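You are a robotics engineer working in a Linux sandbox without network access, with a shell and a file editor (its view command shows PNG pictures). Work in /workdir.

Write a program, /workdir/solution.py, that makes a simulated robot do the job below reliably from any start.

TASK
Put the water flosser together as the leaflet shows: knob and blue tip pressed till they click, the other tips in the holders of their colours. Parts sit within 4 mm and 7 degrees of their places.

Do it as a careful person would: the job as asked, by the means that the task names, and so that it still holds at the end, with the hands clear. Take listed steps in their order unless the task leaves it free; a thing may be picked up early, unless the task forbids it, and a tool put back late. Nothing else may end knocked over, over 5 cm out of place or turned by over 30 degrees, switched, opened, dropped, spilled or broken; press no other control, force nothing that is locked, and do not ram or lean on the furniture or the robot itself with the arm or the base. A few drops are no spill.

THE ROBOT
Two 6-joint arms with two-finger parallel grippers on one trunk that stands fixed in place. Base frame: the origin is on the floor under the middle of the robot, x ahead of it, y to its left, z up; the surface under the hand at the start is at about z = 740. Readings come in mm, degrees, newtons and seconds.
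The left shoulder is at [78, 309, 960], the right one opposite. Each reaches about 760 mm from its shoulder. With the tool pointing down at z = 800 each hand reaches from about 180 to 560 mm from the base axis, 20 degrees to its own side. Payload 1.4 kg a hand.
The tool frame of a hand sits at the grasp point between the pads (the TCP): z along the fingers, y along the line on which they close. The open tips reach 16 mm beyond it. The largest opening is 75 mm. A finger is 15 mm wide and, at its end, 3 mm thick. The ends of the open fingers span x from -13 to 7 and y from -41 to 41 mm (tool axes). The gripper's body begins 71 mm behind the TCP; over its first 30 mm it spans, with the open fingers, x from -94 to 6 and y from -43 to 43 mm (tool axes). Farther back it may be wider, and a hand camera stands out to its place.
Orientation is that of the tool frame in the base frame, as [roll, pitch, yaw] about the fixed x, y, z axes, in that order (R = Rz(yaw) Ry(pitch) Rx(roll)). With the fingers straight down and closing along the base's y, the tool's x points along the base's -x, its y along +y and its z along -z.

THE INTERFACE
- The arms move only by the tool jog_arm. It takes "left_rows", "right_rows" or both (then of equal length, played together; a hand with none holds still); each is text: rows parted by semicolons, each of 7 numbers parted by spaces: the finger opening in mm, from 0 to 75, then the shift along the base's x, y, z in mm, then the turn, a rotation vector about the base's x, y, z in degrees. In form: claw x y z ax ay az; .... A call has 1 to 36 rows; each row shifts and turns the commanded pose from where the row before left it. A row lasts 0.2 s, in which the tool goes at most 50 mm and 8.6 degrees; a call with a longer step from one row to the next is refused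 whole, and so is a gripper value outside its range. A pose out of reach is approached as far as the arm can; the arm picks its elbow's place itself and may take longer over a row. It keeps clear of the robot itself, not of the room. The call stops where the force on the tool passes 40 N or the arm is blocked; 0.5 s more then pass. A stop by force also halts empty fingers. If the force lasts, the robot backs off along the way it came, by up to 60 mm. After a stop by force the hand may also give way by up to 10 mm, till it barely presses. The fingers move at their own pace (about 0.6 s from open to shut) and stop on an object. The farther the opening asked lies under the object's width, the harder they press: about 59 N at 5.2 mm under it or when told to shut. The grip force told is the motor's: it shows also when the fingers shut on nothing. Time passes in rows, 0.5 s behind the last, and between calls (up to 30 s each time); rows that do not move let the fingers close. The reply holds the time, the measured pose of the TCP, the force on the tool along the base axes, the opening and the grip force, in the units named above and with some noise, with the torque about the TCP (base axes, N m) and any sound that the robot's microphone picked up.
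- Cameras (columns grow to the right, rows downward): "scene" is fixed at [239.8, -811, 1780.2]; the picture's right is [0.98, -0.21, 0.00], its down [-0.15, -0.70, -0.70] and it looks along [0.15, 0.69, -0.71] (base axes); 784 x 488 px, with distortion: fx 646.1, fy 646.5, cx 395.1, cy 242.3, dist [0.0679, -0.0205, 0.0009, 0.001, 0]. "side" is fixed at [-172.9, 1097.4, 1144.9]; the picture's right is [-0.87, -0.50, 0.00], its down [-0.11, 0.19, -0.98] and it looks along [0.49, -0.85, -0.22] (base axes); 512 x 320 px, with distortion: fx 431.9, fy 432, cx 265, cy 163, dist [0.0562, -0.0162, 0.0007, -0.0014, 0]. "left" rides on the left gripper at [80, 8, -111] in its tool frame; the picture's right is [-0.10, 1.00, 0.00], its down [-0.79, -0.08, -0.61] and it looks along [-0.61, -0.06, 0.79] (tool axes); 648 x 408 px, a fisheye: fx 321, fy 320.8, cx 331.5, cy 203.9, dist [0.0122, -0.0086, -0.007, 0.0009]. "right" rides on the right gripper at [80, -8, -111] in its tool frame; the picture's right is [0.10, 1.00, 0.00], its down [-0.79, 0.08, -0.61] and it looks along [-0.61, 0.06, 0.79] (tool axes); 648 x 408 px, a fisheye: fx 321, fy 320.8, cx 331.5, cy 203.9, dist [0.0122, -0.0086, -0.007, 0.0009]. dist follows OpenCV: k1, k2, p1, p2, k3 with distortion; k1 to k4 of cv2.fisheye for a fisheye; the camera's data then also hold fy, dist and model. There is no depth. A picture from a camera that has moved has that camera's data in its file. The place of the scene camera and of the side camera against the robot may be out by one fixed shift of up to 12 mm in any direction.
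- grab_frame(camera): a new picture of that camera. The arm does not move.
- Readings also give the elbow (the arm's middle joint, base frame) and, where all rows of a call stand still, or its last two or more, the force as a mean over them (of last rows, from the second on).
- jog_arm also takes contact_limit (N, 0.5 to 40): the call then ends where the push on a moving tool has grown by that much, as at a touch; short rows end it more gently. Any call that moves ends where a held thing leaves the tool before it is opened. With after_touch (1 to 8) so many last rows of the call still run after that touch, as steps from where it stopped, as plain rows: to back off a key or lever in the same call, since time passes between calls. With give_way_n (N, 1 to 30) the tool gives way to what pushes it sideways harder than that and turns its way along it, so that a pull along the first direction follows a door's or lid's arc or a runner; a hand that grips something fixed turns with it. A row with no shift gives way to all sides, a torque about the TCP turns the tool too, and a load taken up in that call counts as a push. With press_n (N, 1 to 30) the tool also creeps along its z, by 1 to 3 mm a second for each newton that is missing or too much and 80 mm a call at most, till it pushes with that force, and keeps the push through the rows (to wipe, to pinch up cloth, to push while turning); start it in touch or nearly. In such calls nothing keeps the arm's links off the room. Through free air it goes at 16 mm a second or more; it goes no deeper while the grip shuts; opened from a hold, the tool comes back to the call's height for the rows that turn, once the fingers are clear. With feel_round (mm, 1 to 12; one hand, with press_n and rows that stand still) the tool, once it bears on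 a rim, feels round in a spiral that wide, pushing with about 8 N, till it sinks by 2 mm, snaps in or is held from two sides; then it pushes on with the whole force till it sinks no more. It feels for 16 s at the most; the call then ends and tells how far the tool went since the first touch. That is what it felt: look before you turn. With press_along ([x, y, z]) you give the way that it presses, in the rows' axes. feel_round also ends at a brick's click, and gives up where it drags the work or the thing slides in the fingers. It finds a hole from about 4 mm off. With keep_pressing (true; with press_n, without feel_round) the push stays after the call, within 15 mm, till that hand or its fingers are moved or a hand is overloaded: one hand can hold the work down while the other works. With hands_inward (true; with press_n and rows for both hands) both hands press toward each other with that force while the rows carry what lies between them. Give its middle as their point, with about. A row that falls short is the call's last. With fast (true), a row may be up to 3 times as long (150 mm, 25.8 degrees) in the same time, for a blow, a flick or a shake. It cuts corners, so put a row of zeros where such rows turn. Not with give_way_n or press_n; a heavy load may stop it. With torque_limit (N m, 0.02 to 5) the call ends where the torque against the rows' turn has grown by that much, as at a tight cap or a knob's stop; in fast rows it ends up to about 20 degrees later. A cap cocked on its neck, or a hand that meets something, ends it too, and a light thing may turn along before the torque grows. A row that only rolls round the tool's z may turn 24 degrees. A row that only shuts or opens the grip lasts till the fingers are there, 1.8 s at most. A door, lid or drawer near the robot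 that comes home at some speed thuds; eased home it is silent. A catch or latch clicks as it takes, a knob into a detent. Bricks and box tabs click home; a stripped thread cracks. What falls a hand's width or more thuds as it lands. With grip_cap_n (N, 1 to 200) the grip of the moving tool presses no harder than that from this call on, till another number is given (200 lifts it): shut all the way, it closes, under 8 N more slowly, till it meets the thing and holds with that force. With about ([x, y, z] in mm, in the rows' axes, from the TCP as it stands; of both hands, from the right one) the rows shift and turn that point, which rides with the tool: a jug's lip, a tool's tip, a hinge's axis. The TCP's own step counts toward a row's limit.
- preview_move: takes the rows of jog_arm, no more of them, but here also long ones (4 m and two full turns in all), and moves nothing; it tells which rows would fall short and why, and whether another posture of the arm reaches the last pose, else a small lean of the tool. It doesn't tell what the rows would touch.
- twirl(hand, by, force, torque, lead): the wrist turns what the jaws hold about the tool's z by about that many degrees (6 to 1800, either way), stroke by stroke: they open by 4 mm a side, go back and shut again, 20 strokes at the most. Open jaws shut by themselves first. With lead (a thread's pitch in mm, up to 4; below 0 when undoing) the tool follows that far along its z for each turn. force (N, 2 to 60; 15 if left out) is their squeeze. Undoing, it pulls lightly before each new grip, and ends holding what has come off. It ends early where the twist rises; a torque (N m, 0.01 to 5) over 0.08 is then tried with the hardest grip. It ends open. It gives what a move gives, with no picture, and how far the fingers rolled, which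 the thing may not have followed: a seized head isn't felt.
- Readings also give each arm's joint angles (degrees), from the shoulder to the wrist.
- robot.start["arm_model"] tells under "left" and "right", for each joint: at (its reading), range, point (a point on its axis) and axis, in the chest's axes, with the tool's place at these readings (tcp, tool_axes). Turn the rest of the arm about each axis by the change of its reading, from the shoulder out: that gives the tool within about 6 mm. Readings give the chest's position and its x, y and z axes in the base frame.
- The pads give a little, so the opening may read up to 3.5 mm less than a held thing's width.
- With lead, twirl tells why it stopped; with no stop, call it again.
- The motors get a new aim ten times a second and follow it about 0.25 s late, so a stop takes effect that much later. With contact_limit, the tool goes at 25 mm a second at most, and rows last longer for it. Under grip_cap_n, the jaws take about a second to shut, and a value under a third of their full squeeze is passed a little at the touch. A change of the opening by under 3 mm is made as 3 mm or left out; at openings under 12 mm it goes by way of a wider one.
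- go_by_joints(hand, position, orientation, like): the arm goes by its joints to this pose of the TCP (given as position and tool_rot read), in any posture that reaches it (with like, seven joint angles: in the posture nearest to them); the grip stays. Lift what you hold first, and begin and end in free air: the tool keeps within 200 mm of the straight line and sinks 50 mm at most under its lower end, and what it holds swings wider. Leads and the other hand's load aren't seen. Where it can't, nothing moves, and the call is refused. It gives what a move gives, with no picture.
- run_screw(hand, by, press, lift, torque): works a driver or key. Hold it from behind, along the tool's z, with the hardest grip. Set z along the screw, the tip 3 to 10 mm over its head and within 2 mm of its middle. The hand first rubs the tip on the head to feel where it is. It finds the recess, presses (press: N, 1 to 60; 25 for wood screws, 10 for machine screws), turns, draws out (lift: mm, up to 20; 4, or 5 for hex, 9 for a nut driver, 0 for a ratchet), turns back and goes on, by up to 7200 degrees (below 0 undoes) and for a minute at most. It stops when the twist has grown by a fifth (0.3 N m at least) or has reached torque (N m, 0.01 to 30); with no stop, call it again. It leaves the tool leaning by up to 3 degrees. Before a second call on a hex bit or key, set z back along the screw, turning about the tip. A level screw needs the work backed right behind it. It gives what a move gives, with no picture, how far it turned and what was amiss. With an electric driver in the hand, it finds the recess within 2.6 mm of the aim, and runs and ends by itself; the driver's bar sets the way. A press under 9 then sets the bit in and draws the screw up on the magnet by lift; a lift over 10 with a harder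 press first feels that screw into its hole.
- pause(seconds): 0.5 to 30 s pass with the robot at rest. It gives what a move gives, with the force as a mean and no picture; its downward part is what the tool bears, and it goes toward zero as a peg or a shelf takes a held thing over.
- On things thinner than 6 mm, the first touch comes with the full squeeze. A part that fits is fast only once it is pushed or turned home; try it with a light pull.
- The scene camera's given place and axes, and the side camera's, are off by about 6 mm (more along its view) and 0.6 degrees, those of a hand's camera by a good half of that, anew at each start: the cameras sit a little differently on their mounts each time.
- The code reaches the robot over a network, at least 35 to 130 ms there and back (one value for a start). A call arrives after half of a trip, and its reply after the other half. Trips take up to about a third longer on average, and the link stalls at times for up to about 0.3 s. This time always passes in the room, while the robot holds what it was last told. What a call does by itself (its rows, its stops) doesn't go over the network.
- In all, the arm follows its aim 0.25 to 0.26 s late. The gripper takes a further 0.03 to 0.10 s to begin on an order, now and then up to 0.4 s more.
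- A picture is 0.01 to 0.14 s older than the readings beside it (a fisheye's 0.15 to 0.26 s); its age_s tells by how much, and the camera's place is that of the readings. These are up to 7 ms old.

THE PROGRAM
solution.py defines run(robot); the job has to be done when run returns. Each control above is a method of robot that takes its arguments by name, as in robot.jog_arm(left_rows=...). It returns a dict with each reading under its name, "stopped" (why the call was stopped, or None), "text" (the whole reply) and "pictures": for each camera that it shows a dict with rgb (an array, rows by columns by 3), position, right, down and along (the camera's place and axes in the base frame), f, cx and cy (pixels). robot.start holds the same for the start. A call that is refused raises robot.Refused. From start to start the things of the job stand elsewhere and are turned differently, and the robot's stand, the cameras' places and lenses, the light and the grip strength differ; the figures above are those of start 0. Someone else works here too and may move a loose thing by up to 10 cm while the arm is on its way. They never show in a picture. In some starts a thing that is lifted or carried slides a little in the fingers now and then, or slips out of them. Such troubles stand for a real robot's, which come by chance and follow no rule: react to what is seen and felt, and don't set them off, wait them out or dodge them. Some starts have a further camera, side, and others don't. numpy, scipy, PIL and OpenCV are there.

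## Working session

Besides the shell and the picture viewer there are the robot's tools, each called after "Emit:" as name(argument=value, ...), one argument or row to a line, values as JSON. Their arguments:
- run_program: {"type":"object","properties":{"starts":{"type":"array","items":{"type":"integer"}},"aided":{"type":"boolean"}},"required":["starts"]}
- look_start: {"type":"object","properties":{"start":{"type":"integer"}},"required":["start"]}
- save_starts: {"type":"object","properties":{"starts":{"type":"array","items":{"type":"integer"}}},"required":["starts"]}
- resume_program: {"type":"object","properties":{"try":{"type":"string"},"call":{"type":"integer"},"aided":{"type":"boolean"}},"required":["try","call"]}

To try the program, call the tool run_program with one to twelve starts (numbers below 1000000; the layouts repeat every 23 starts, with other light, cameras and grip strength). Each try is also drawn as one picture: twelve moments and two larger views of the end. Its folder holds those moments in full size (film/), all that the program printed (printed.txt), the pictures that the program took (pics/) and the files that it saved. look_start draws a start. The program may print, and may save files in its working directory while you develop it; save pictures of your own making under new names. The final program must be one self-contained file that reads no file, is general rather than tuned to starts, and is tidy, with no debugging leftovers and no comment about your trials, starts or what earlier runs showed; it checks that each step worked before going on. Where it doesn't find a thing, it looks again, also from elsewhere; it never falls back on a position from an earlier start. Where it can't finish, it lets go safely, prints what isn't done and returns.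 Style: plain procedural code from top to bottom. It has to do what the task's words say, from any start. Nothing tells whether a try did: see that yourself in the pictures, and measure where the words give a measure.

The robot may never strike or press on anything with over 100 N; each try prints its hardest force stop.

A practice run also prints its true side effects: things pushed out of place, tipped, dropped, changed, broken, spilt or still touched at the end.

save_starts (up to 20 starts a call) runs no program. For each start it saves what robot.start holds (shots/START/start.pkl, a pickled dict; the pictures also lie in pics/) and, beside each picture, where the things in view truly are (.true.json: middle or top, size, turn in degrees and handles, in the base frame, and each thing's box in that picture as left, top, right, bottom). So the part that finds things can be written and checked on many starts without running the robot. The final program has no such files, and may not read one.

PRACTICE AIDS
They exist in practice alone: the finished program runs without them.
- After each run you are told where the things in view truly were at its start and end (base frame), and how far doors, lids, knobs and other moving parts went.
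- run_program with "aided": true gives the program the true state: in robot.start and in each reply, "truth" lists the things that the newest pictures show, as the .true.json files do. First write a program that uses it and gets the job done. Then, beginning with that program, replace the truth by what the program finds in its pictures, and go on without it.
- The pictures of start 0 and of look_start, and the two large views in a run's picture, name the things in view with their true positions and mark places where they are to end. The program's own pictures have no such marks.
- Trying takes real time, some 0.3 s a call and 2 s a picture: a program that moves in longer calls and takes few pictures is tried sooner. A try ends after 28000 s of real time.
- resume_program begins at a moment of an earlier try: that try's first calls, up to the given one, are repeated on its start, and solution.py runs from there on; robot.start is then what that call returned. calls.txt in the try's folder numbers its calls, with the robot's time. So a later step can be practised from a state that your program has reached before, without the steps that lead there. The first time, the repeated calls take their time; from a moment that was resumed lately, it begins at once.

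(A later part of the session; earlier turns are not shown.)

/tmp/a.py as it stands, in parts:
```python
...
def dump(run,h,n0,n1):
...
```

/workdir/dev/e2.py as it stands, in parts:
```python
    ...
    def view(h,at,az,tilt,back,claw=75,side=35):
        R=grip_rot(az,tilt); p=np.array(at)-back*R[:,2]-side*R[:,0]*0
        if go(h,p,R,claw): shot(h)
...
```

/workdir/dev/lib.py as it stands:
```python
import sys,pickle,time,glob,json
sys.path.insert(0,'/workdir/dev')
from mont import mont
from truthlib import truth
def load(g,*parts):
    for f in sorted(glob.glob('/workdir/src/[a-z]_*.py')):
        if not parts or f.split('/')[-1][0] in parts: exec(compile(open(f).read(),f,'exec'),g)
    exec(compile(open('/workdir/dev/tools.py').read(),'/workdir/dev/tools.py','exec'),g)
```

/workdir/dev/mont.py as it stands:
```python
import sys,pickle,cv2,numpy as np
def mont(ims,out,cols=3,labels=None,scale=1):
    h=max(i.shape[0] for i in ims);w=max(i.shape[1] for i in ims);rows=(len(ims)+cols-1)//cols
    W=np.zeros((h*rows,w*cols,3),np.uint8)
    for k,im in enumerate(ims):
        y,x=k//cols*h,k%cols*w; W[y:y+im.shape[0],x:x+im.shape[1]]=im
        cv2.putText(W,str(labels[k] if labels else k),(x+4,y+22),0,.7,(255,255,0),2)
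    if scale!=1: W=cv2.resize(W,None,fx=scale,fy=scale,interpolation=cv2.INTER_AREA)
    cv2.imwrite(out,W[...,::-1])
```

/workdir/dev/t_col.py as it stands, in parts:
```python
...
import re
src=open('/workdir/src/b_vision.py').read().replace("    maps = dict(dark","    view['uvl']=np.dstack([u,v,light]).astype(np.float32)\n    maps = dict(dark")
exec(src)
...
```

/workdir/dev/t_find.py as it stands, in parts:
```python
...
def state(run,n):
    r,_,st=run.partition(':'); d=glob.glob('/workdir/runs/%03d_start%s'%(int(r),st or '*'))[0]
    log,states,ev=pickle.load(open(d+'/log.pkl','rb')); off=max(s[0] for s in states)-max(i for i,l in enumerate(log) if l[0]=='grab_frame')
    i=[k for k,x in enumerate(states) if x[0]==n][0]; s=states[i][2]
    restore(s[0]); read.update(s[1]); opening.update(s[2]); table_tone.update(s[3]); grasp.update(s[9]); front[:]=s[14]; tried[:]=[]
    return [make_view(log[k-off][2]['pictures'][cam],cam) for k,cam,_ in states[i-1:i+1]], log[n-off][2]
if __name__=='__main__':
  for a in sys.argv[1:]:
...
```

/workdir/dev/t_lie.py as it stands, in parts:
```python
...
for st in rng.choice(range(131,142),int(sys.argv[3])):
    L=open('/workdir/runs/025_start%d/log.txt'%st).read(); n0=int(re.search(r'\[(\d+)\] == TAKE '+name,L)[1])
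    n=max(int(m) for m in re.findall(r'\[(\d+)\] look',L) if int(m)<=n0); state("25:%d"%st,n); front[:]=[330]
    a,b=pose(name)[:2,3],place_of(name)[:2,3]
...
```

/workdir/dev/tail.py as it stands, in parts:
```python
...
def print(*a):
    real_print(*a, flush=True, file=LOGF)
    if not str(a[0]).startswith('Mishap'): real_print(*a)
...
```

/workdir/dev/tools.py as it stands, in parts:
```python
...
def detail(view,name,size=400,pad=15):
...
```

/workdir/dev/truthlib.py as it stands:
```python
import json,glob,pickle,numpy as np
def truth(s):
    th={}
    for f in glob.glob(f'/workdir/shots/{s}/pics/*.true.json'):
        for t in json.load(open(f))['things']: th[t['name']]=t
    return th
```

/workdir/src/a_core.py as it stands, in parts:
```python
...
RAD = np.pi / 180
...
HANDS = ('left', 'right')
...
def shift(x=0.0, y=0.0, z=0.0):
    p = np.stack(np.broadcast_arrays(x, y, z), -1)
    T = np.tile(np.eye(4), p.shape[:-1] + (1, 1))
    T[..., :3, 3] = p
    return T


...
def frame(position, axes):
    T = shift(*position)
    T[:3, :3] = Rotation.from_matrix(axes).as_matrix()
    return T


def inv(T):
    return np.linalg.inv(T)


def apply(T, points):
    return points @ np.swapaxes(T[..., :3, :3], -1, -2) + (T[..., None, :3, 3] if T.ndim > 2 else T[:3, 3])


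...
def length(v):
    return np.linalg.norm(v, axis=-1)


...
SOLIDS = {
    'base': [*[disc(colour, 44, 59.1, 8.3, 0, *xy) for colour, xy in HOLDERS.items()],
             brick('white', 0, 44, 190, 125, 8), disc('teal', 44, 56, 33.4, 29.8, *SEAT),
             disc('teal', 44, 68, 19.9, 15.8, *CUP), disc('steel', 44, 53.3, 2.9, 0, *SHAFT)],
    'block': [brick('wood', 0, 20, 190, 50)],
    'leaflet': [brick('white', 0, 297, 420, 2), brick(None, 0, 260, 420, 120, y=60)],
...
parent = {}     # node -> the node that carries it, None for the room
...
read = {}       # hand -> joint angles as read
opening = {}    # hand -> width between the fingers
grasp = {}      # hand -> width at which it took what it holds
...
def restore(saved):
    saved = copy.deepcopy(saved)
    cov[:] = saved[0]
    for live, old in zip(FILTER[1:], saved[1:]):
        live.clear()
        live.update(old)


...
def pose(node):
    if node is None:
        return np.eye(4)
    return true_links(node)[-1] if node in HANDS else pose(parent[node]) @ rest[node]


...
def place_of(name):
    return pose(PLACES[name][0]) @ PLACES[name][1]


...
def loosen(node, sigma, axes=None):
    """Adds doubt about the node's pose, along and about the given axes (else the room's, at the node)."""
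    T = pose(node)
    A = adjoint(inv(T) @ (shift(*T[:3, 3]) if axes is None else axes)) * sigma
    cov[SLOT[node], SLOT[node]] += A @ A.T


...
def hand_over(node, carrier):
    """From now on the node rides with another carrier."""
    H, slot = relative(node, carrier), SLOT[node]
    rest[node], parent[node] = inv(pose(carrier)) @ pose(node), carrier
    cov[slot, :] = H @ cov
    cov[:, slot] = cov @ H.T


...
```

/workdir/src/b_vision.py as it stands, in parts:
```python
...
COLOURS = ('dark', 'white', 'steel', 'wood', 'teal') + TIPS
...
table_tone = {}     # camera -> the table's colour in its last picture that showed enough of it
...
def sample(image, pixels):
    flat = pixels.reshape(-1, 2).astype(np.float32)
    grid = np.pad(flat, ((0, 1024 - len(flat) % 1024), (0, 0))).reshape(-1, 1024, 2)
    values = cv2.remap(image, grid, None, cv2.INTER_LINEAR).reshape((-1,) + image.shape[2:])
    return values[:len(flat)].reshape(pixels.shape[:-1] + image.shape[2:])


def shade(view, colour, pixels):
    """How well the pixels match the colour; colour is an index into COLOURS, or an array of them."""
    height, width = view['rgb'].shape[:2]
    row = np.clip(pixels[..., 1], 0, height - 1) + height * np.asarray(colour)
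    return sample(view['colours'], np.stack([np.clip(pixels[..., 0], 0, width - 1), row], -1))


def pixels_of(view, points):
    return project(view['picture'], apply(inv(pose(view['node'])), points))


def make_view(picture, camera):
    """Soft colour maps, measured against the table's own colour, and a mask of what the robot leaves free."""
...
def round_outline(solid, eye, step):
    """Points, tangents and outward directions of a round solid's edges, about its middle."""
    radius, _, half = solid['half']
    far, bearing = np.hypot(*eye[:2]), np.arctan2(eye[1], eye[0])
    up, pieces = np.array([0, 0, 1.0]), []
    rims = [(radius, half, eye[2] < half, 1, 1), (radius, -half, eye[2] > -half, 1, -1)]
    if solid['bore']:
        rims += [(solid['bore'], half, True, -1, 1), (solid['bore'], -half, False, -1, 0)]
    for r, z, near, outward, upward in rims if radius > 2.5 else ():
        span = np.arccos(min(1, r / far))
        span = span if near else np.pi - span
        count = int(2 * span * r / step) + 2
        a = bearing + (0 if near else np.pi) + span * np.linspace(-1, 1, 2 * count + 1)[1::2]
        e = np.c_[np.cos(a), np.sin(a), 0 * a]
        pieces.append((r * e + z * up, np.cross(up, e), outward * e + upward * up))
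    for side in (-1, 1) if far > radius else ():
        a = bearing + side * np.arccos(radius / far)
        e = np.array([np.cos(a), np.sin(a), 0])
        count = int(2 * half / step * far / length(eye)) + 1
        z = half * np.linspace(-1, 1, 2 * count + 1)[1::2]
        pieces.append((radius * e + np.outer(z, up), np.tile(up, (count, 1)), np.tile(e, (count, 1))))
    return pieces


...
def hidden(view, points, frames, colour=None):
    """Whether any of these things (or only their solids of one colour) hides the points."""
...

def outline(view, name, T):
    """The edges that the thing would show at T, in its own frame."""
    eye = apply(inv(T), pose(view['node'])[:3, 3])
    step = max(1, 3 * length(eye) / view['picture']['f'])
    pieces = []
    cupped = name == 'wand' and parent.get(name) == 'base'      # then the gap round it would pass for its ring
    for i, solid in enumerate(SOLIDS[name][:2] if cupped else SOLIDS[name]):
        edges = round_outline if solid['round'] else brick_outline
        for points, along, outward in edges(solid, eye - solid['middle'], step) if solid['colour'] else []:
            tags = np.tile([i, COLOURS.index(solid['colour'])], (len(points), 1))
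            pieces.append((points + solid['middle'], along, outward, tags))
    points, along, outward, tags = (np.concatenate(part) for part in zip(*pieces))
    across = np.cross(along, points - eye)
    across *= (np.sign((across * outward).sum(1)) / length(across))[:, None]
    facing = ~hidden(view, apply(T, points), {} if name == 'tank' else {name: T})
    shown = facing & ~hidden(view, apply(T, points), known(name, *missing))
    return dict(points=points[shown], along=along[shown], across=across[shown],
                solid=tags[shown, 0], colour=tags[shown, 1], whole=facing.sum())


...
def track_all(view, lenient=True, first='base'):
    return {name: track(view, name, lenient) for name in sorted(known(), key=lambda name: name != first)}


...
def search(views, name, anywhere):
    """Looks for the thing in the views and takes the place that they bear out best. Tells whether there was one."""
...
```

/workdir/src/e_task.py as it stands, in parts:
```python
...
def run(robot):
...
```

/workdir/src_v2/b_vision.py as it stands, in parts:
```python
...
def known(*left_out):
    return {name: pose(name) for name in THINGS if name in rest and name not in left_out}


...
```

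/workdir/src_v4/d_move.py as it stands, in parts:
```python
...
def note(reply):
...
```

View /workdir/pics/m.png

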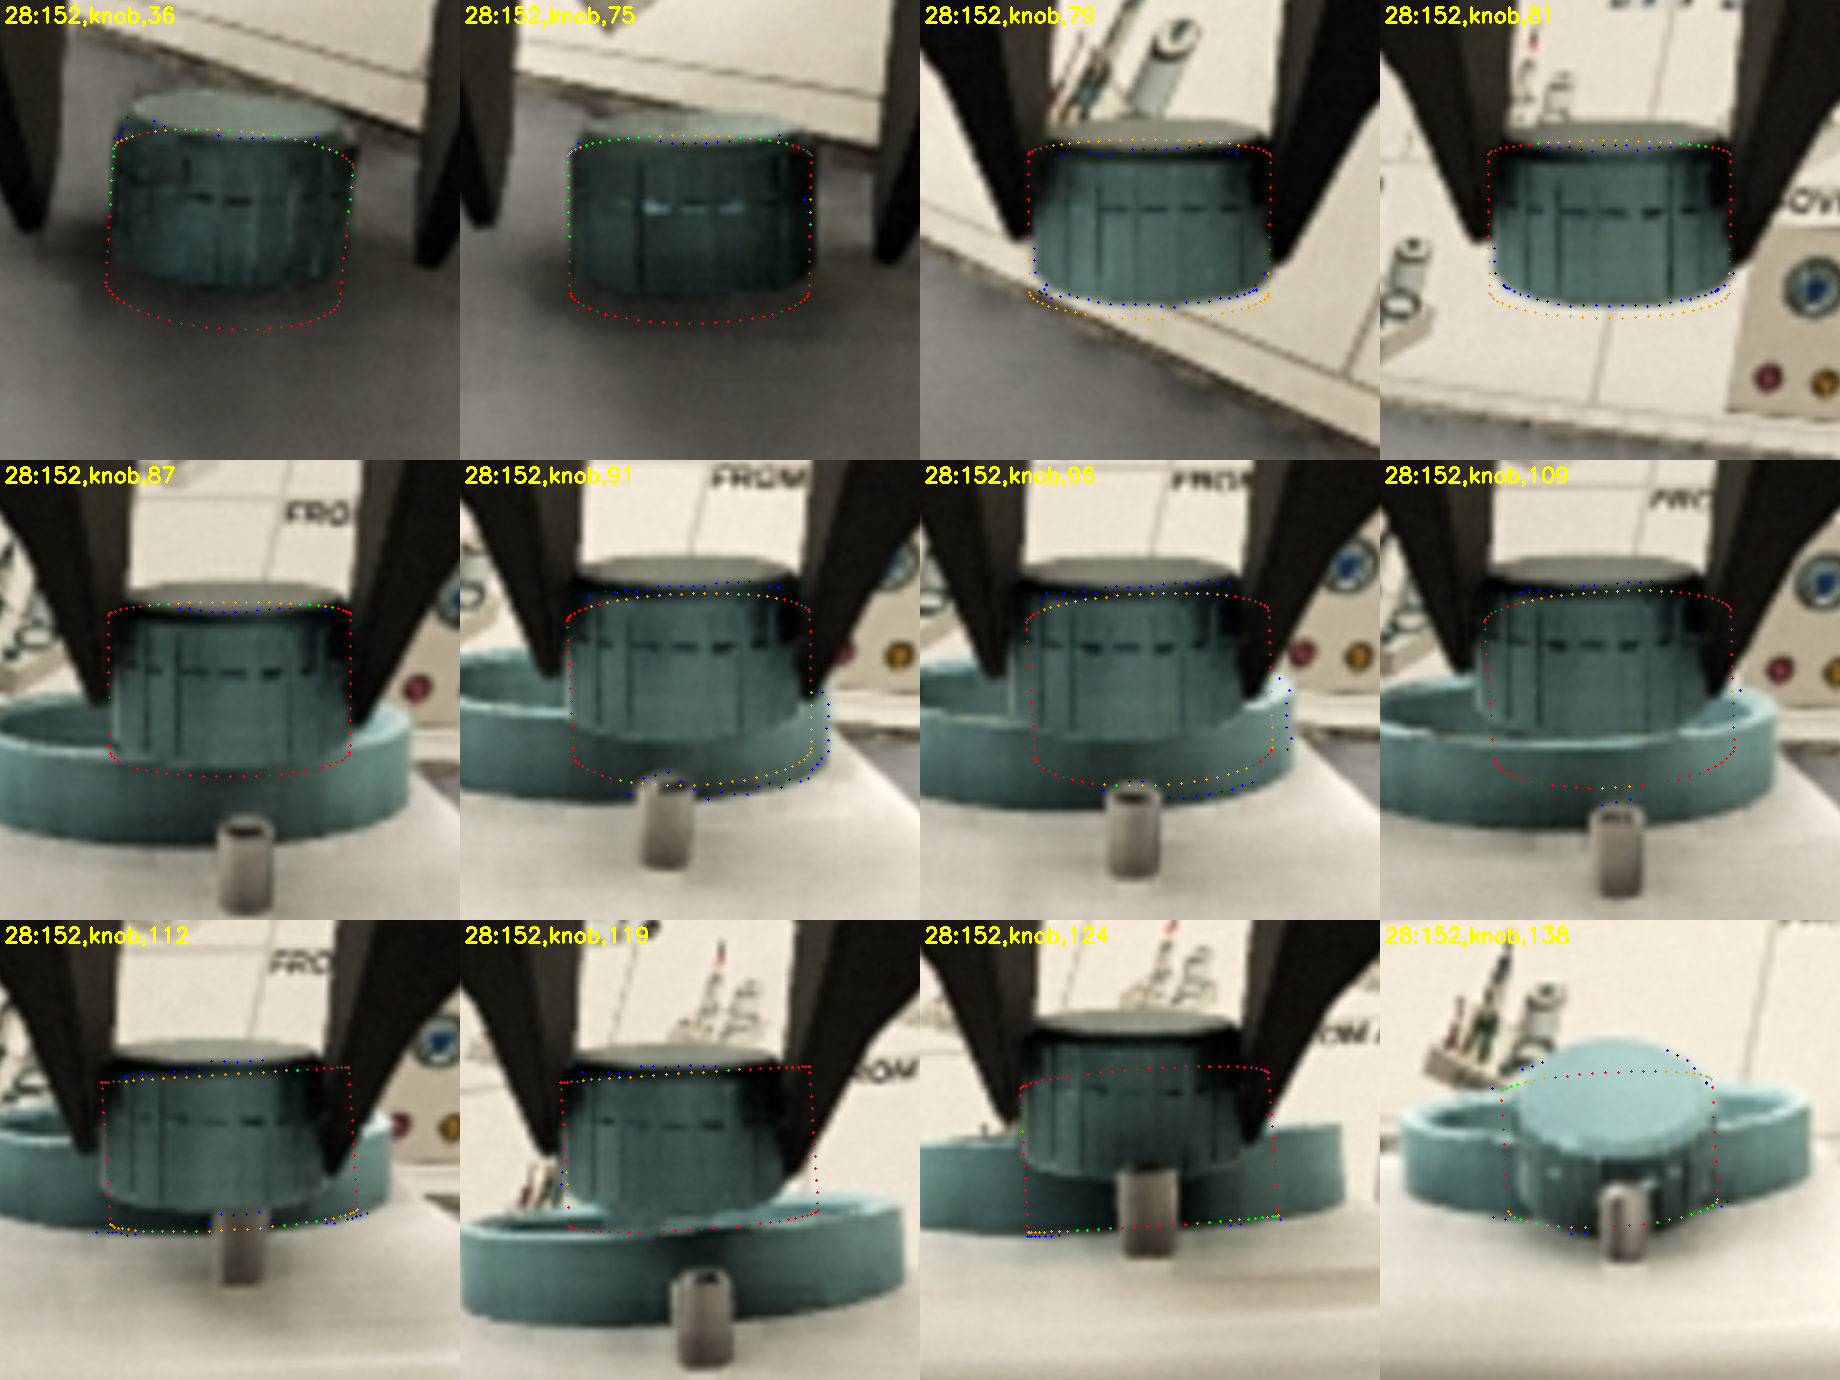

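```bash
cd /workdir/dev; cat mk_held.py t_held.py; cat > x11.py <<'E'
from lib import *
load(globals(),'a','b'); import re
data=[]
for d in sorted(glob.glob('/workdir/runs/02[58]_start*')):
    log,states,ev=pickle.load(open(d+'/log.pkl','rb')); off=max(s[0] for s in states)-max(i for i,l in enumerate(log) if l[0]=='grab_frame')
    for n,cam,s in states:
        restore(s[0]); read.update(s[1])
        if cam in HANDS and 'knob' in rest and parent['knob']!='base' and length((inv(pose(cam))@pose('knob'))[:3,3])<110: data.append((d[-3:],n,cam,s[:4],log[n-off][2]['pictures'][cam]))
pickle.dump(data,open('/tmp/knob.pkl','wb')); print(len(data))
E
python x11.py; cat > x12.py <<'E'
from lib import *
load(globals(),'a','b'); data=pickle.load(open('/tmp/knob.pkl','rb')); R={}
for st,n,cam,s,pic in data:
    restore(s[0]); read.update(s[1]); opening.update(s[2]); table_tone.update(s[3])
    if length((inv(pose(cam))@pose('knob'))[:3,3])>40: continue
    v=make_view(pic,cam); T=pose('knob')
    if st=='152': T=T@shift(z=2.5 if n<80 else 1.5)
    log=np.log(cv2.GaussianBlur(pic['rgb'].astype(np.float32),(0,0),.7)+10); t=np.dstack([log[...,0]-log[...,1],log[...,2]-log[...,1],log.mean(2)])-table_tone[cam]
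    px=pixels_of(v,apply(T,np.mgrid[-4:5:2,-4:5:2,15.3:16].reshape(3,-1).T)); x=np.median(sample(t.astype(np.float32),px),0)
    R.setdefault(st,[]).append(np.r_[x,x[1]-.55*x[0],np.median(shade(v,COLOURS.index('teal'),px))])
for st,r in R.items():
    r=np.array(r); print(st,len(r),'med',np.median(r,0),'worst',r[r[:,4].argmin()])
E
python x12.py
```

```text
from lib import *
load(globals(),'a','b')
out=[]
for d in sorted(glob.glob('/workdir/runs/02[235]_*')):
    log,states,ev=pickle.load(open(d+'/log.pkl','rb')); runs=[]; cur=None
    for n,cam,s in states:
        par,rs=s[0][1],s[0][2]; h=[m for m in ORDER if par.get(m) in HANDS and m in rs]
        if not h: cur=None; continue
        if cur is None or cur[0]!=h[0]: cur=(h[0],[]); runs.append(cur)
        if cam==par[h[0]]: cur[1].append((n,cam,s))
    for name,L in runs:
        if name=='tank' and d[-3:] in('116','109'): continue
        Ts=[inv(s[0][2][cam+' camera'])@s[0][2][name] for n,cam,s in L]
        if (d[-3:],name) in (('131','lid'),('137','knob')):
            if L[0][0]>(30 if name=='knob' else 999): continue
            Ts=Ts[:2]; L=[x for x in L[:7] for _ in (0,1)]
        M=Ts[0]@nudge(np.median([twist_of(inv(Ts[0])@T) for T in Ts],0))
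        for n,cam,s in L[1::2]:
            s[0][2][name]=s[0][2][cam+' camera']@M
            out.append((d[-3:],n,name,cam,s[:4],log[n][2]['pictures'][cam]))
pickle.dump(out,open('/tmp/held.pkl','wb')); print(len(out))
from lib import *
import collections
load(globals(),'a','b')
data=pickle.load(open('/tmp/held.pkl','rb')); rng=np.random.default_rng(0); R=collections.defaultdict(list)
ims=[];lab=[];part=int(sys.argv[1]); t0=time.time()
for st,n,name,cam,s,pic in data[part::2]:
    restore(s[0]); read.update(s[1]); opening.update(s[2]); table_tone.update(s[3]); v=make_view(pic,cam)
    T0=pose(name); m=apply(T0,middle_of(name)*[1,1,.3]); sight=m-pose(v['node'])[:3,3]; sight/=length(sight)
    def err():
        d=apply(pose(name),middle_of(name)*[1,1,.3])-m; return length(d-sight*(d@sight))
    ent=entered(name); sh=track(v,name); e=err(); row=[sh,e]
    if e>2.5: ims.append(detail(v,name,400,25)); lab.append('%s@%d %.2f %.1f'%(st,n,sh,e))
    most={'knob':7,'lid':7}.get(name,28 if opening[cam]<8 or opening[cam]>20 else 10)
    for lo,hi in ((3,7),(most/2,most)):
        restore(s[0]); tool=pose(cam); P=shift(*tool[:3,3])
        T=shift(z=rng.uniform(lo,hi))@P@nudge(np.r_[0,0,0,tool[:3,1]*rng.normal()*4])@inv(P)@T0
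        rest[name]=inv(tool)@T; sh=track(v,name); row+=[sh,err()]
    R[(name if name not in TIPS else "tip")+"*"*int(ent)].append((st,n,*row))
for k,L in R.items():
    a=np.array([x[2:] for x in L]); f=lambda i:'ok %.2f wrong %.2f unseen %.2f'%(((a[:,i]>0)&(a[:,i+1]<2.5)).mean(),((a[:,i]>0)&(a[:,i+1]>=2.5)).mean(),(a[:,i]<=0).mean())
    print('%-5s n%3d share %.2f |'%(k,len(a),a[:,0].mean()),f(0),'|',f(2),'|',f(4),[x[:2] for x in L if x[3]>2.5][:5])
print(time.time()-t0)

if ims: mont(ims[:12],'/workdir/pics/m%d.png'%part,cols=4,labels=lab)
312
130 8 med [-0.23 -0.01 -0.5   0.13  1.  ] worst [-0.25 -0.01 -0.3   0.13  1.  ]
131 8 med [-0.14 -0.02 -0.64  0.06  1.  ] worst [-0.18 -0.   -0.54  0.1   1.  ]
132 10 med [-0.16 -0.03 -0.6   0.05  1.  ] worst [-0.2  -0.03 -0.65  0.08  1.  ]
133 10 med [-0.23  0.01 -0.52  0.14  1.  ] worst [-0.23  0.02 -0.28  0.14  1.  ]
134 10 med [-0.2  -0.   -0.85  0.11  1.  ] worst [-0.24  0.01 -0.19  0.15  1.  ]
135 7 med [-0.24  0.03 -0.31  0.17  1.  ] worst [-0.21  0.   -0.36  0.12  1.  ]
136 7 med [-0.24  0.02 -0.54  0.15  1.  ] worst [-0.25  0.03 -0.19  0.16  1.  ]
137 24 med [-0.2  -0.01 -0.57  0.11  1.  ] worst [-0.06 -0.05 -0.3  -0.01  0.09]
138 9 med [-0.14 -0.02 -0.68  0.06  1.  ] worst [-0.11 -0.03 -0.66  0.03  0.96]
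139 10 med [-0.15 -0.02 -0.49  0.07  1.  ] worst [-0.11 -0.04 -0.67  0.02  0.74]
140 9 med [-0.23  0.   -0.48  0.13  1.  ] worst [-0.23  0.01  0.18  0.14  1.  ]
141 10 med [-0.09 -0.05 -0.38 -0.    0.4 ] worst [-0.09 -0.07 -0.38 -0.02  0.24]
142 9 med [-0.22  0.01 -0.53  0.13  1.  ] worst [-0.22  0.   -0.31  0.12  1.  ]
143 11 med [-0.07 -0.06 -0.29 -0.02  0.06] worst [-0.06 -0.07 -0.2  -0.03  0.  ]
144 11 med [-0.23 -0.   -0.44  0.13  1.  ] worst [-0.24 -0.   -0.28  0.13  1.  ]
145 9 med [-0.14 -0.02 -0.51  0.05  1.  ] worst [-0.12 -0.03 -0.51  0.04  0.67]
146 10 med [-0.23  0.01 -0.38  0.13  1.  ] worst [-0.23  0.01 -0.21  0.13  1.  ]
147 9 med [-0.26  0.01 -0.5   0.15  1.  ] worst [-0.26  0.02 -0.17  0.16  1.  ]
148 9 med [-0.23  0.01 -0.55  0.13  1.  ] worst [-0.23  0.   -0.35  0.13  1.  ]
149 10 med [-0.28  0.03 -0.58  0.18  1.  ] worst [-0.27  0.03 -0.26  0.18  1.  ]
150 10 med [-0.1  -0.04 -0.33  0.02  0.79] worst [-0.07 -0.06 -0.46 -0.02  0.12]
151 9 med [-0.24  0.02 -0.33  0.15  1.  ] worst [-0.24  0.03 -0.06  0.16  1.  ]
152 24 med [-0.11 -0.04 -0.38  0.02  0.83] worst [-0.02 -0.07 -0.35 -0.06  0.  ]
153 11 med [-0.28  0.02 -0.37  0.17  1.  ] worst [-0.27  0.01 -0.18  0.16  1.  ]
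```

```bash
cd /workdir/dev; cat > replay.py <<'E'
# replay.py RUN:START name first last : tracks again from the state at one look through the following ones
from lib import *
load(globals())
def replay(run,name,first,last,show=True):
    r,_,st=run.partition(':'); d=glob.glob('/workdir/runs/%03d_start%s'%(int(r),st or '*'))[0]
    log,states,ev=pickle.load(open(d+'/log.pkl','rb')); S={x[0]:x for x in states}; s=S[first][2]
    restore(s[0]); read.update(s[1]); opening.update(s[2]); table_tone.update(s[3]); grasp.update(s[9]); ims=[];lab=[]
    for n in range(first+1,last+1):
        call,k,reply=log[n]
        if call!='grab_frame': note(reply); continue
        cam=k['camera']; v=make_view(reply['pictures'][cam],cam); p=S[n][2][0][1][name]
        if p!=parent[name] and p in HANDS: hand_over(name,p); loosen(name,[.3,1,.3,2,.7,2],pose(p))
        if show and cam in HANDS: ims.append(detail(v,name,300,25)); lab.append('%d before'%n)
        seen=track_all(v)
        if cam in HANDS:
            T=inv(pose(cam))@pose(name); print(n,'%.2f'%seen[name],T[:3,3].round(1),(T[:3,2]/RAD).round(1),'at',(pose(name)-place_of(name))[:3,3].round(1))
            if show: ims.append(detail(v,name,300,25)); lab.append('%d after'%n)
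    if show: mont(ims,'/workdir/pics/m.png',cols=6,labels=lab)
if __name__=='__main__': replay(sys.argv[1],sys.argv[2],int(sys.argv[3]),int(sys.argv[4]))
E
python replay.py 28:152 knob 30 62
```

```text
32 0.98 [ 2.1 -2.2 90.3] [-36.6   0.1 -44.1] at [242.1  80.1 -46.4]
34 1.00 [ 0.   0.9 52.5] [-36.4  -0.1 -44.3] at [242.1  80.1 -46.4]
36 0.50 [ 8.4  0.5 21.8] [-37.3  -0.2 -43.5] at [242.1  80.1 -46.4]
49 0.59 [ 7.8  0.1 22.6] [-38.4   1.8 -42.5] at [242.1  80.1 -46.3]
62 0.53 [ 9.9 -1.  22.8] [-40.    3.9 -40.9] at [242.1  80.1 -46.3]
```

View /workdir/pics/m.png

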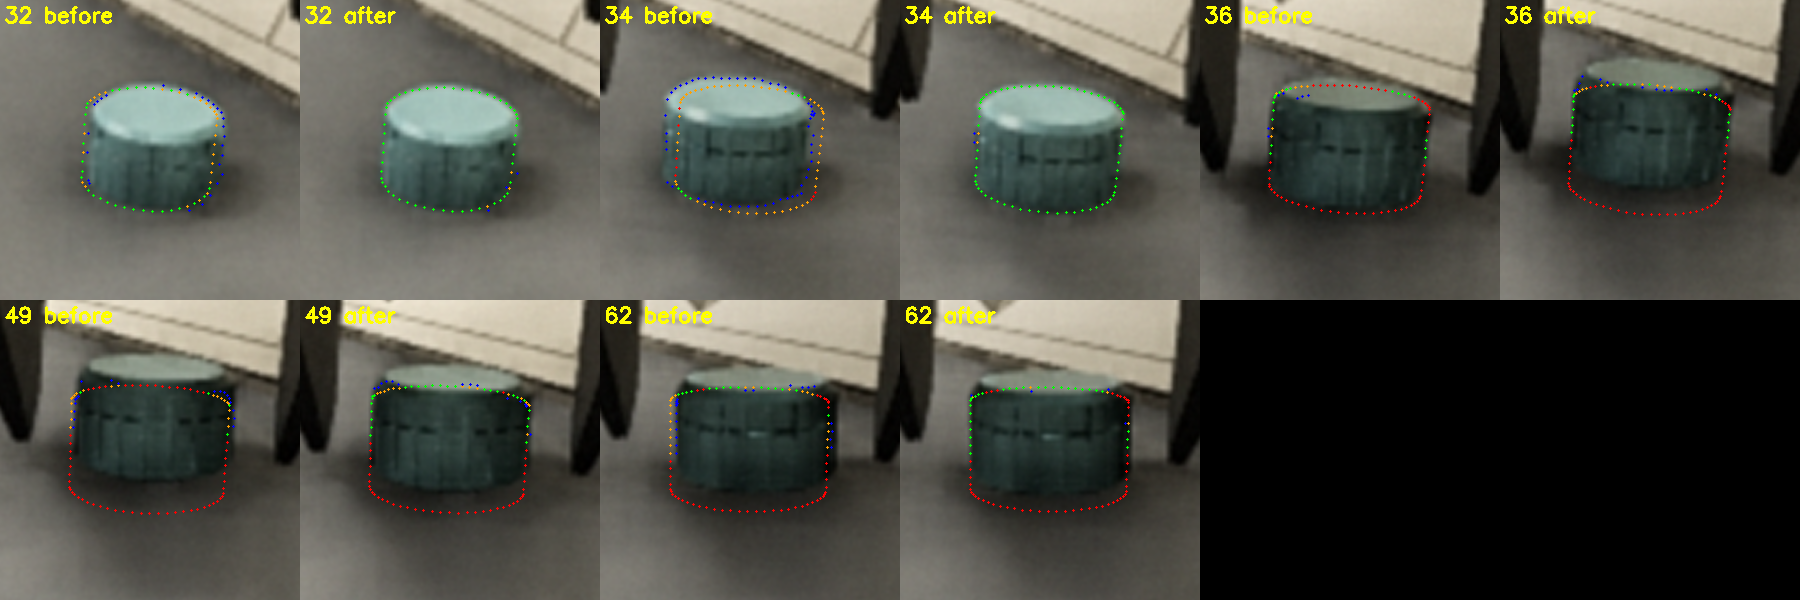

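```bash
cd /workdir; cat > dev/t_knob.py <<'E'
from replay import *
import re,io,contextlib
R=[]
for d in sorted(glob.glob('/workdir/runs/02[58]_start*'))[int(sys.argv[1])::2]:
    L=open(d+'/log.txt').read(); put=int(re.search(r'\[(\d+)\] == PUT knob',L)[1]); take=max(int(m) for m in re.findall(r'\[(\d+)\] == TAKE knob',L) if int(m)<put)
    looks=[int(m) for m in re.findall(r'\[(\d+)\] look',L)]; first=[n for n in looks if n>take][1]; ins=int(re.search(r'\[(\d+)\] +insert',L)[1]); last=[n for n in looks if n>ins][0]
    f=io.StringIO()
    with contextlib.redirect_stdout(f): replay('%d:%s'%(int(d[14:17]),d[-3:]),'knob',first,last,False)
    o=f.getvalue().splitlines(); print(d[-3:],' '.join(l.split()[1][:-1] for l in o[-7:]),re.sub(' +',' ',o[-2].split(None,2)[2].split('at')[0]),'->',re.sub(' +',' ',o[-1].split('at')[1]))
E
cd dev; python t_knob.py 0 > /tmp/k0 & python t_knob.py 1 > /tmp/k1; wait; sort /tmp/k[01] > /tmp/kold; cd ..; python - <<'E'
p='src/b_vision.py'; s=open(p).read()
s=s.replace('''    if solid['bore']:
        rims +=''','''    if solid.get('mirrors'):
        rims[0] = (radius - .4, half, True, -1, 1)
    if solid['bore']:
        rims +=''')
s=s.replace('''def outline(view, name, T):
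    """The edges that the thing would show at T, in its own frame."""
    eye = apply(inv(T), pose(view['node'])[:3, 3])
    step = max(1, 3 * length(eye) / view['picture']['f'])
    pieces = []
    cupped = name == 'wand' and parent.get(name) == 'base'      # then the gap round it would pass for its ring
    for i, solid in enumerate(SOLIDS[name][:2] if cupped else SOLIDS[name]):
''','''def solids_seen(view, name, T, eye):
    """The solids by which the thing is told at T.

    The gap round the wand in its cup would pass for its ring. The knob's top, seen flat, may mirror the room."""
    if name == 'wand' and parent.get(name) == 'base':
        return SOLIDS[name][:2]
    if name == 'knob' and 16 < eye[2] < 16 + .55 * length(eye[:2]) < 120:
        top = pixels_of(view, apply(T, np.array([[0, 0, 15], [-4, 0, 15], [4, 0, 15], [0, -4, 15], [0, 4, 15]])))
        return [dict(SOLIDS[name][0], mirrors=shade(view, COLOURS.index('teal'), top).mean() < .7)]
    return SOLIDS[name]


def outline(view, name, T):
    """The edges that the thing would show at T, in its own frame."""
    eye = apply(inv(T), pose(view['node'])[:3, 3])
    step = max(1, 3 * length(eye) / view['picture']['f'])
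    pieces = []
    for i, solid in enumerate(solids_seen(view, name, T, eye)):
''')
s=s.replace('''    shown = facing & ~hidden(view, apply(T, points), known(name, *missing))
''','''    shown = facing & ~hidden(view, apply(T, points), known(name, *missing))
    if name == 'knob' and parent.get(name) in HANDS:    # before the base's rings, their edges would pass for its own
        shown &= ~hidden(view, apply(T, eye + 2 * (points - 2 * across - eye)), known(name), 'teal')
''')
open(p,'w').write(s)
E
cd dev; python t_knob.py 0 > /tmp/k0 & python t_knob.py 1 > /tmp/k1; wait; sort /tmp/k[01] > /tmp/knew; paste -d'\n' /tmp/kold /tmp/knew | uniq
```

```text
130 0.0 0.7 0.8 0.5 0.7 0.7 0.5 [ 2.8 0.4 21.3] [-19.6 -0.9 -53.8]  ->  [0.3 0.2 0.7]
130 0.0 0.6 0.7 0.4 0.7 0.7 0.6 [ 2.8 0.3 21.3] [-19.6 -1. -53.8]  ->  [0.3 0.2 0.7]
131 0.6 0.8 0.8 0.9 0.8 0.8 0.8 [ 3.6 -0.4 22.3] [-27.8 0.3 -50.1]  ->  [-0.2 -0.1 1.4]
132 0.5 0.6 0.5 0.5 0.6 0.5 0.5 [ 3.9 -0.1 22.4] [-28.5 -0.4 -49.7]  ->  [0.7 0.4 1.2]
132 0.5 0.6 0.3 0.4 0.5 0.4 0.5 [ 3.7 0.1 22.4] [-28.4 -0.3 -49.8]  ->  [0.7 0.5 1.3]
133 0.8 0.5 0.6 0.8 0.8 0.7 0.7 [ 2. -0.5 22.8] [-18.9 1.3 -54.1]  ->  [ 0.2 -0. 1.5]
133 0.8 0.5 0.6 0.8 0.7 0.8 0.7 [ 2. -0.5 22.8] [-18.9 1.4 -54.1]  ->  [ 0.2 -0.1 1.5]
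134 0.9 0.8 0.8 0.8 0.8 0.8 0.8 [ 3.1 -0.1 21.9] [-20.1 0. -53.7]  ->  [ 0.4 -0.3 0.7]
134 0.9 0.8 0.7 0.8 0.8 0.8 0.8 [ 3.1 -0.1 21.9] [-20.1 0. -53.7]  ->  [ 0.4 -0.3 0.7]
135 0.7 0.3 0.8 0.7 0.7 0.8 0.7 [ 2. -0.5 22. ] [-19.3 1.1 -54. ]  ->  [ 1.4 -1. 0.1]
135 0.7 0.3 0.8 0.7 0.6 0.8 0.7 [ 2. -0.6 22. ] [-19.3 1.2 -53.9]  ->  [ 1.4 -1. 0.1]
136 0.6 0.5 0.8 0.7 0.6 0.8 0.7 [ 3.6 -0.5 23.5] [-20.2 -0. -53.6]  ->  [ 0.8 -0.3 0.4]
137 -0.1 0.4 0.5 0.5 0.5 0.5 0.5 [ 6.1 -0.5 22.3] [-36.2 1.5 -44.4]  ->  [ 2.9 -1.5 9.9]
137 0.5 0.5 0.3 0.3 0.4 0.4 0.5 [ 6.2 0.3 20.5] [-36.7 -0.2 -44. ]  ->  [ 1.8 -0.4 10.9]
138 0.8 0.8 0.8 0.8 0.7 0.7 0.6 [ 3.8 -0.2 22.6] [-28.4 -0.4 -49.7]  ->  [0.6 0.1 1.2]
139 0.6 0.8 0.8 0.7 0.2 0.2 0.0 [ 2.7 -0.2 22.5] [-28.1 0.1 -49.9]  ->  [ 0.6 -0.1 0.9]
139 0.6 0.8 0.8 0.7 0.2 -0.0 0.0 [ 2.8 -0.2 22.4] [-28.3 0.2 -49.8]  ->  [ 0.5 -0.1 0.9]
140 0.7 0.7 0.8 0.5 0.7 0.7 0.5 [ 0.9 0.4 21.3] [-18.4 -0.9 -54.2]  ->  [0.8 0.3 0.5]
140 0.7 0.7 0.7 0.3 0.7 0.7 0.5 [ 0.9 0.4 21.3] [-18.5 -0.7 -54.2]  ->  [0.7 0.2 0.6]
141 0.6 0.5 0.8 0.7 0.7 0.7 0.8 [ 7. 0.6 23.5] [-36.1 -1. -44.5]  ->  [0.1 0.4 1.6]
141 0.8 0.7 0.7 0.6 0.7 0.7 0.8 [ 6.6 0.7 22.8] [-36.6 -1.3 -44.1]  ->  [-0.1 0.3 2.4]
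142 0.5 0.8 0.7 0.5 0.7 0.7 0.6 [ 1. 0.3 21.7] [-19.6 -0.6 -53.8]  ->  [-0.5 0. 1.4]
142 0.5 0.8 0.7 0.5 0.7 0.7 0.6 [ 1. 0.3 21.7] [-19.7 -0.6 -53.8]  ->  [-0.5 0. 1.5]
143 -0.1 0.6 0.6 0.6 0.7 0.6 0.7 [ 4.1 0.2 22.4] [-35.5 0. -44.9]  ->  [0.7 0.6 1.6]
143 0.8 0.6 0.5 0.5 0.5 0.5 0.6 [ 3.9 -0.1 21.4] [-36.3 0.5 -44.3]  ->  [0.6 0.1 2.6]
144 0.7 0.7 0.2 0.8 0.8 0.8 0.4 [ 1.4 0.2 22.2] [-19.7 0.8 -53.8]  ->  [0.2 0.2 1.1]
144 0.7 0.6 0.0 0.8 0.7 0.7 0.4 [ 1.3 0.2 22.2] [-19.5 0.5 -53.9]  ->  [0.3 0.2 1.1]
145 0.4 0.7 0.8 0.6 0.7 0.7 0.7 [ 6.8 0.6 24.3] [-44.3 -0.5 -36.3]  ->  [1.4 1.8 0.6]
145 0.4 0.8 0.7 0.4 0.7 0.6 0.7 [ 6.8 -0. 23.6] [-44.5 0.4 -36. ]  ->  [1.9 1.5 0.8]
146 0.7 0.6 0.6 0.7 0.7 0.7 0.5 [ 0.9 0.3 21.4] [-18.8 -0.6 -54.1]  ->  [0.2 0.6 0.8]
146 0.7 0.5 0.7 0.7 0.7 0.7 0.6 [ 0.9 0.3 21.4] [-18.8 -0.6 -54.1]  ->  [0.2 0.6 0.8]
147 0.6 0.7 0.7 0.8 0.8 0.8 0.8 [-1.2 0.3 21.6] [-10. -0.4 -56.4]  ->  [ 0.5 1. -0.5]
148 0.7 0.8 0.7 0.3 0.7 0.7 0.4 [ 0.9 0.4 20.6] [-19.2 -0.6 -54. ]  ->  [0.2 0.2 1.1]
148 0.7 0.8 0.6 0.2 0.7 0.7 0.4 [ 0.9 0.3 20.6] [-19.1 -0.6 -54. ]  ->  [0.2 0.2 1.1]
149 0.8 0.7 0.7 0.7 0.7 0.7 0.6 [ 0.2 -0.1 19.9] [-10. 0.1 -56.4]  ->  [ 0.1 -0.2 0.8]
149 0.8 0.6 0.6 0.7 0.6 0.6 0.6 [ 0.2 -0.1 19.9] [-10. 0.1 -56.4]  ->  [ 0.1 -0.2 0.8]
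150 -0.1 0.8 0.9 0.9 0.9 0.8 0.9 [ 4.3 -0.7 23.6] [-36.2 1.6 -44.4]  ->  [ 0.4 -0.8 7.5]
150 0.8 0.7 0.6 0.9 0.9 0.9 0.9 [ 4.1 -0.2 23.1] [-36.9 0.3 -43.8]  ->  [ 0.3 -0.5 8. ]
151 0.8 0.8 0.8 0.8 0.8 0.8 0.8 [ 2.9 -0.3 21.6] [-20.1 0.1 -53.7]  ->  [ 0.5 -1. 0.3]
152 0.8 0.8 0.2 0.6 0.5 0.3 0.6 [13.5 -3.7 18.2] [-39. 7.4 -41.3]  ->  [-6.9 -1.7 9. ]
152 0.8 0.8 0.3 0.2 0.2 0.3 0.3 [ 8.3 -0.8 21.3] [-42.5 4.9 -38.1]  ->  [4.8 5. 8.5]
153 0.5 0.8 0.7 0.7 0.8 0.7 0.8 [-1.1 -0. 22.2] [ -3.2 0.4 -57.2]  ->  [-0.3 -0.2 0.8]
153 0.5 0.8 0.6 0.6 0.6 0.6 0.8 [-1.1 -0. 22.1] [ -3.6 0.5 -57.2]  ->  [-0.4 -0.2 0.8]
```

```bash
cd /workdir/dev; python replay.py 28:152 knob 34 91
```

```text
36 0.55 [ 3.1  0.1 20.4] [-36.8   0.1 -43.9] at [242.1  80.1 -46.3]
49 0.59 [ 5.  -0.1 21.9] [-38.1   2.2 -42.7] at [242.1  80.1 -46.4]
62 0.57 [ 9.7 -1.  23. ] [-39.9   4.1 -40.9] at [242.1  80.1 -46.4]
75 0.57 [ 8.7 -0.9 22.3] [-40.1   4.8 -40.7] at [242.1  80.1 -46.3]
77 0.53 [ 8.2 -0.4 22.5] [-40.5   1.9 -40.5] at [241.6  80.6 -46.1]
79 0.79 [ 8.2 -0.5 22. ] [-41.2   3.8 -39.7] at [242.8  79.7  -6.6]
81 0.85 [ 8.6 -0.6 20.8] [-41.5   4.1 -39.2] at [-1.2 -0.9 78.8]
84 0.81 [ 8.6 -0.6 20.8] [-41.8   4.3 -39. ] at [10.4  2.6 34.6]
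87 0.33 [ 8.5 -0.7 20.9] [-42.    4.5 -38.7] at [ 3.3  2.6 16.9]
91 0.25 [ 8.4 -0.7 21.1] [-42.2   4.7 -38.5] at [ 2.9 -0.9 15.4]
```

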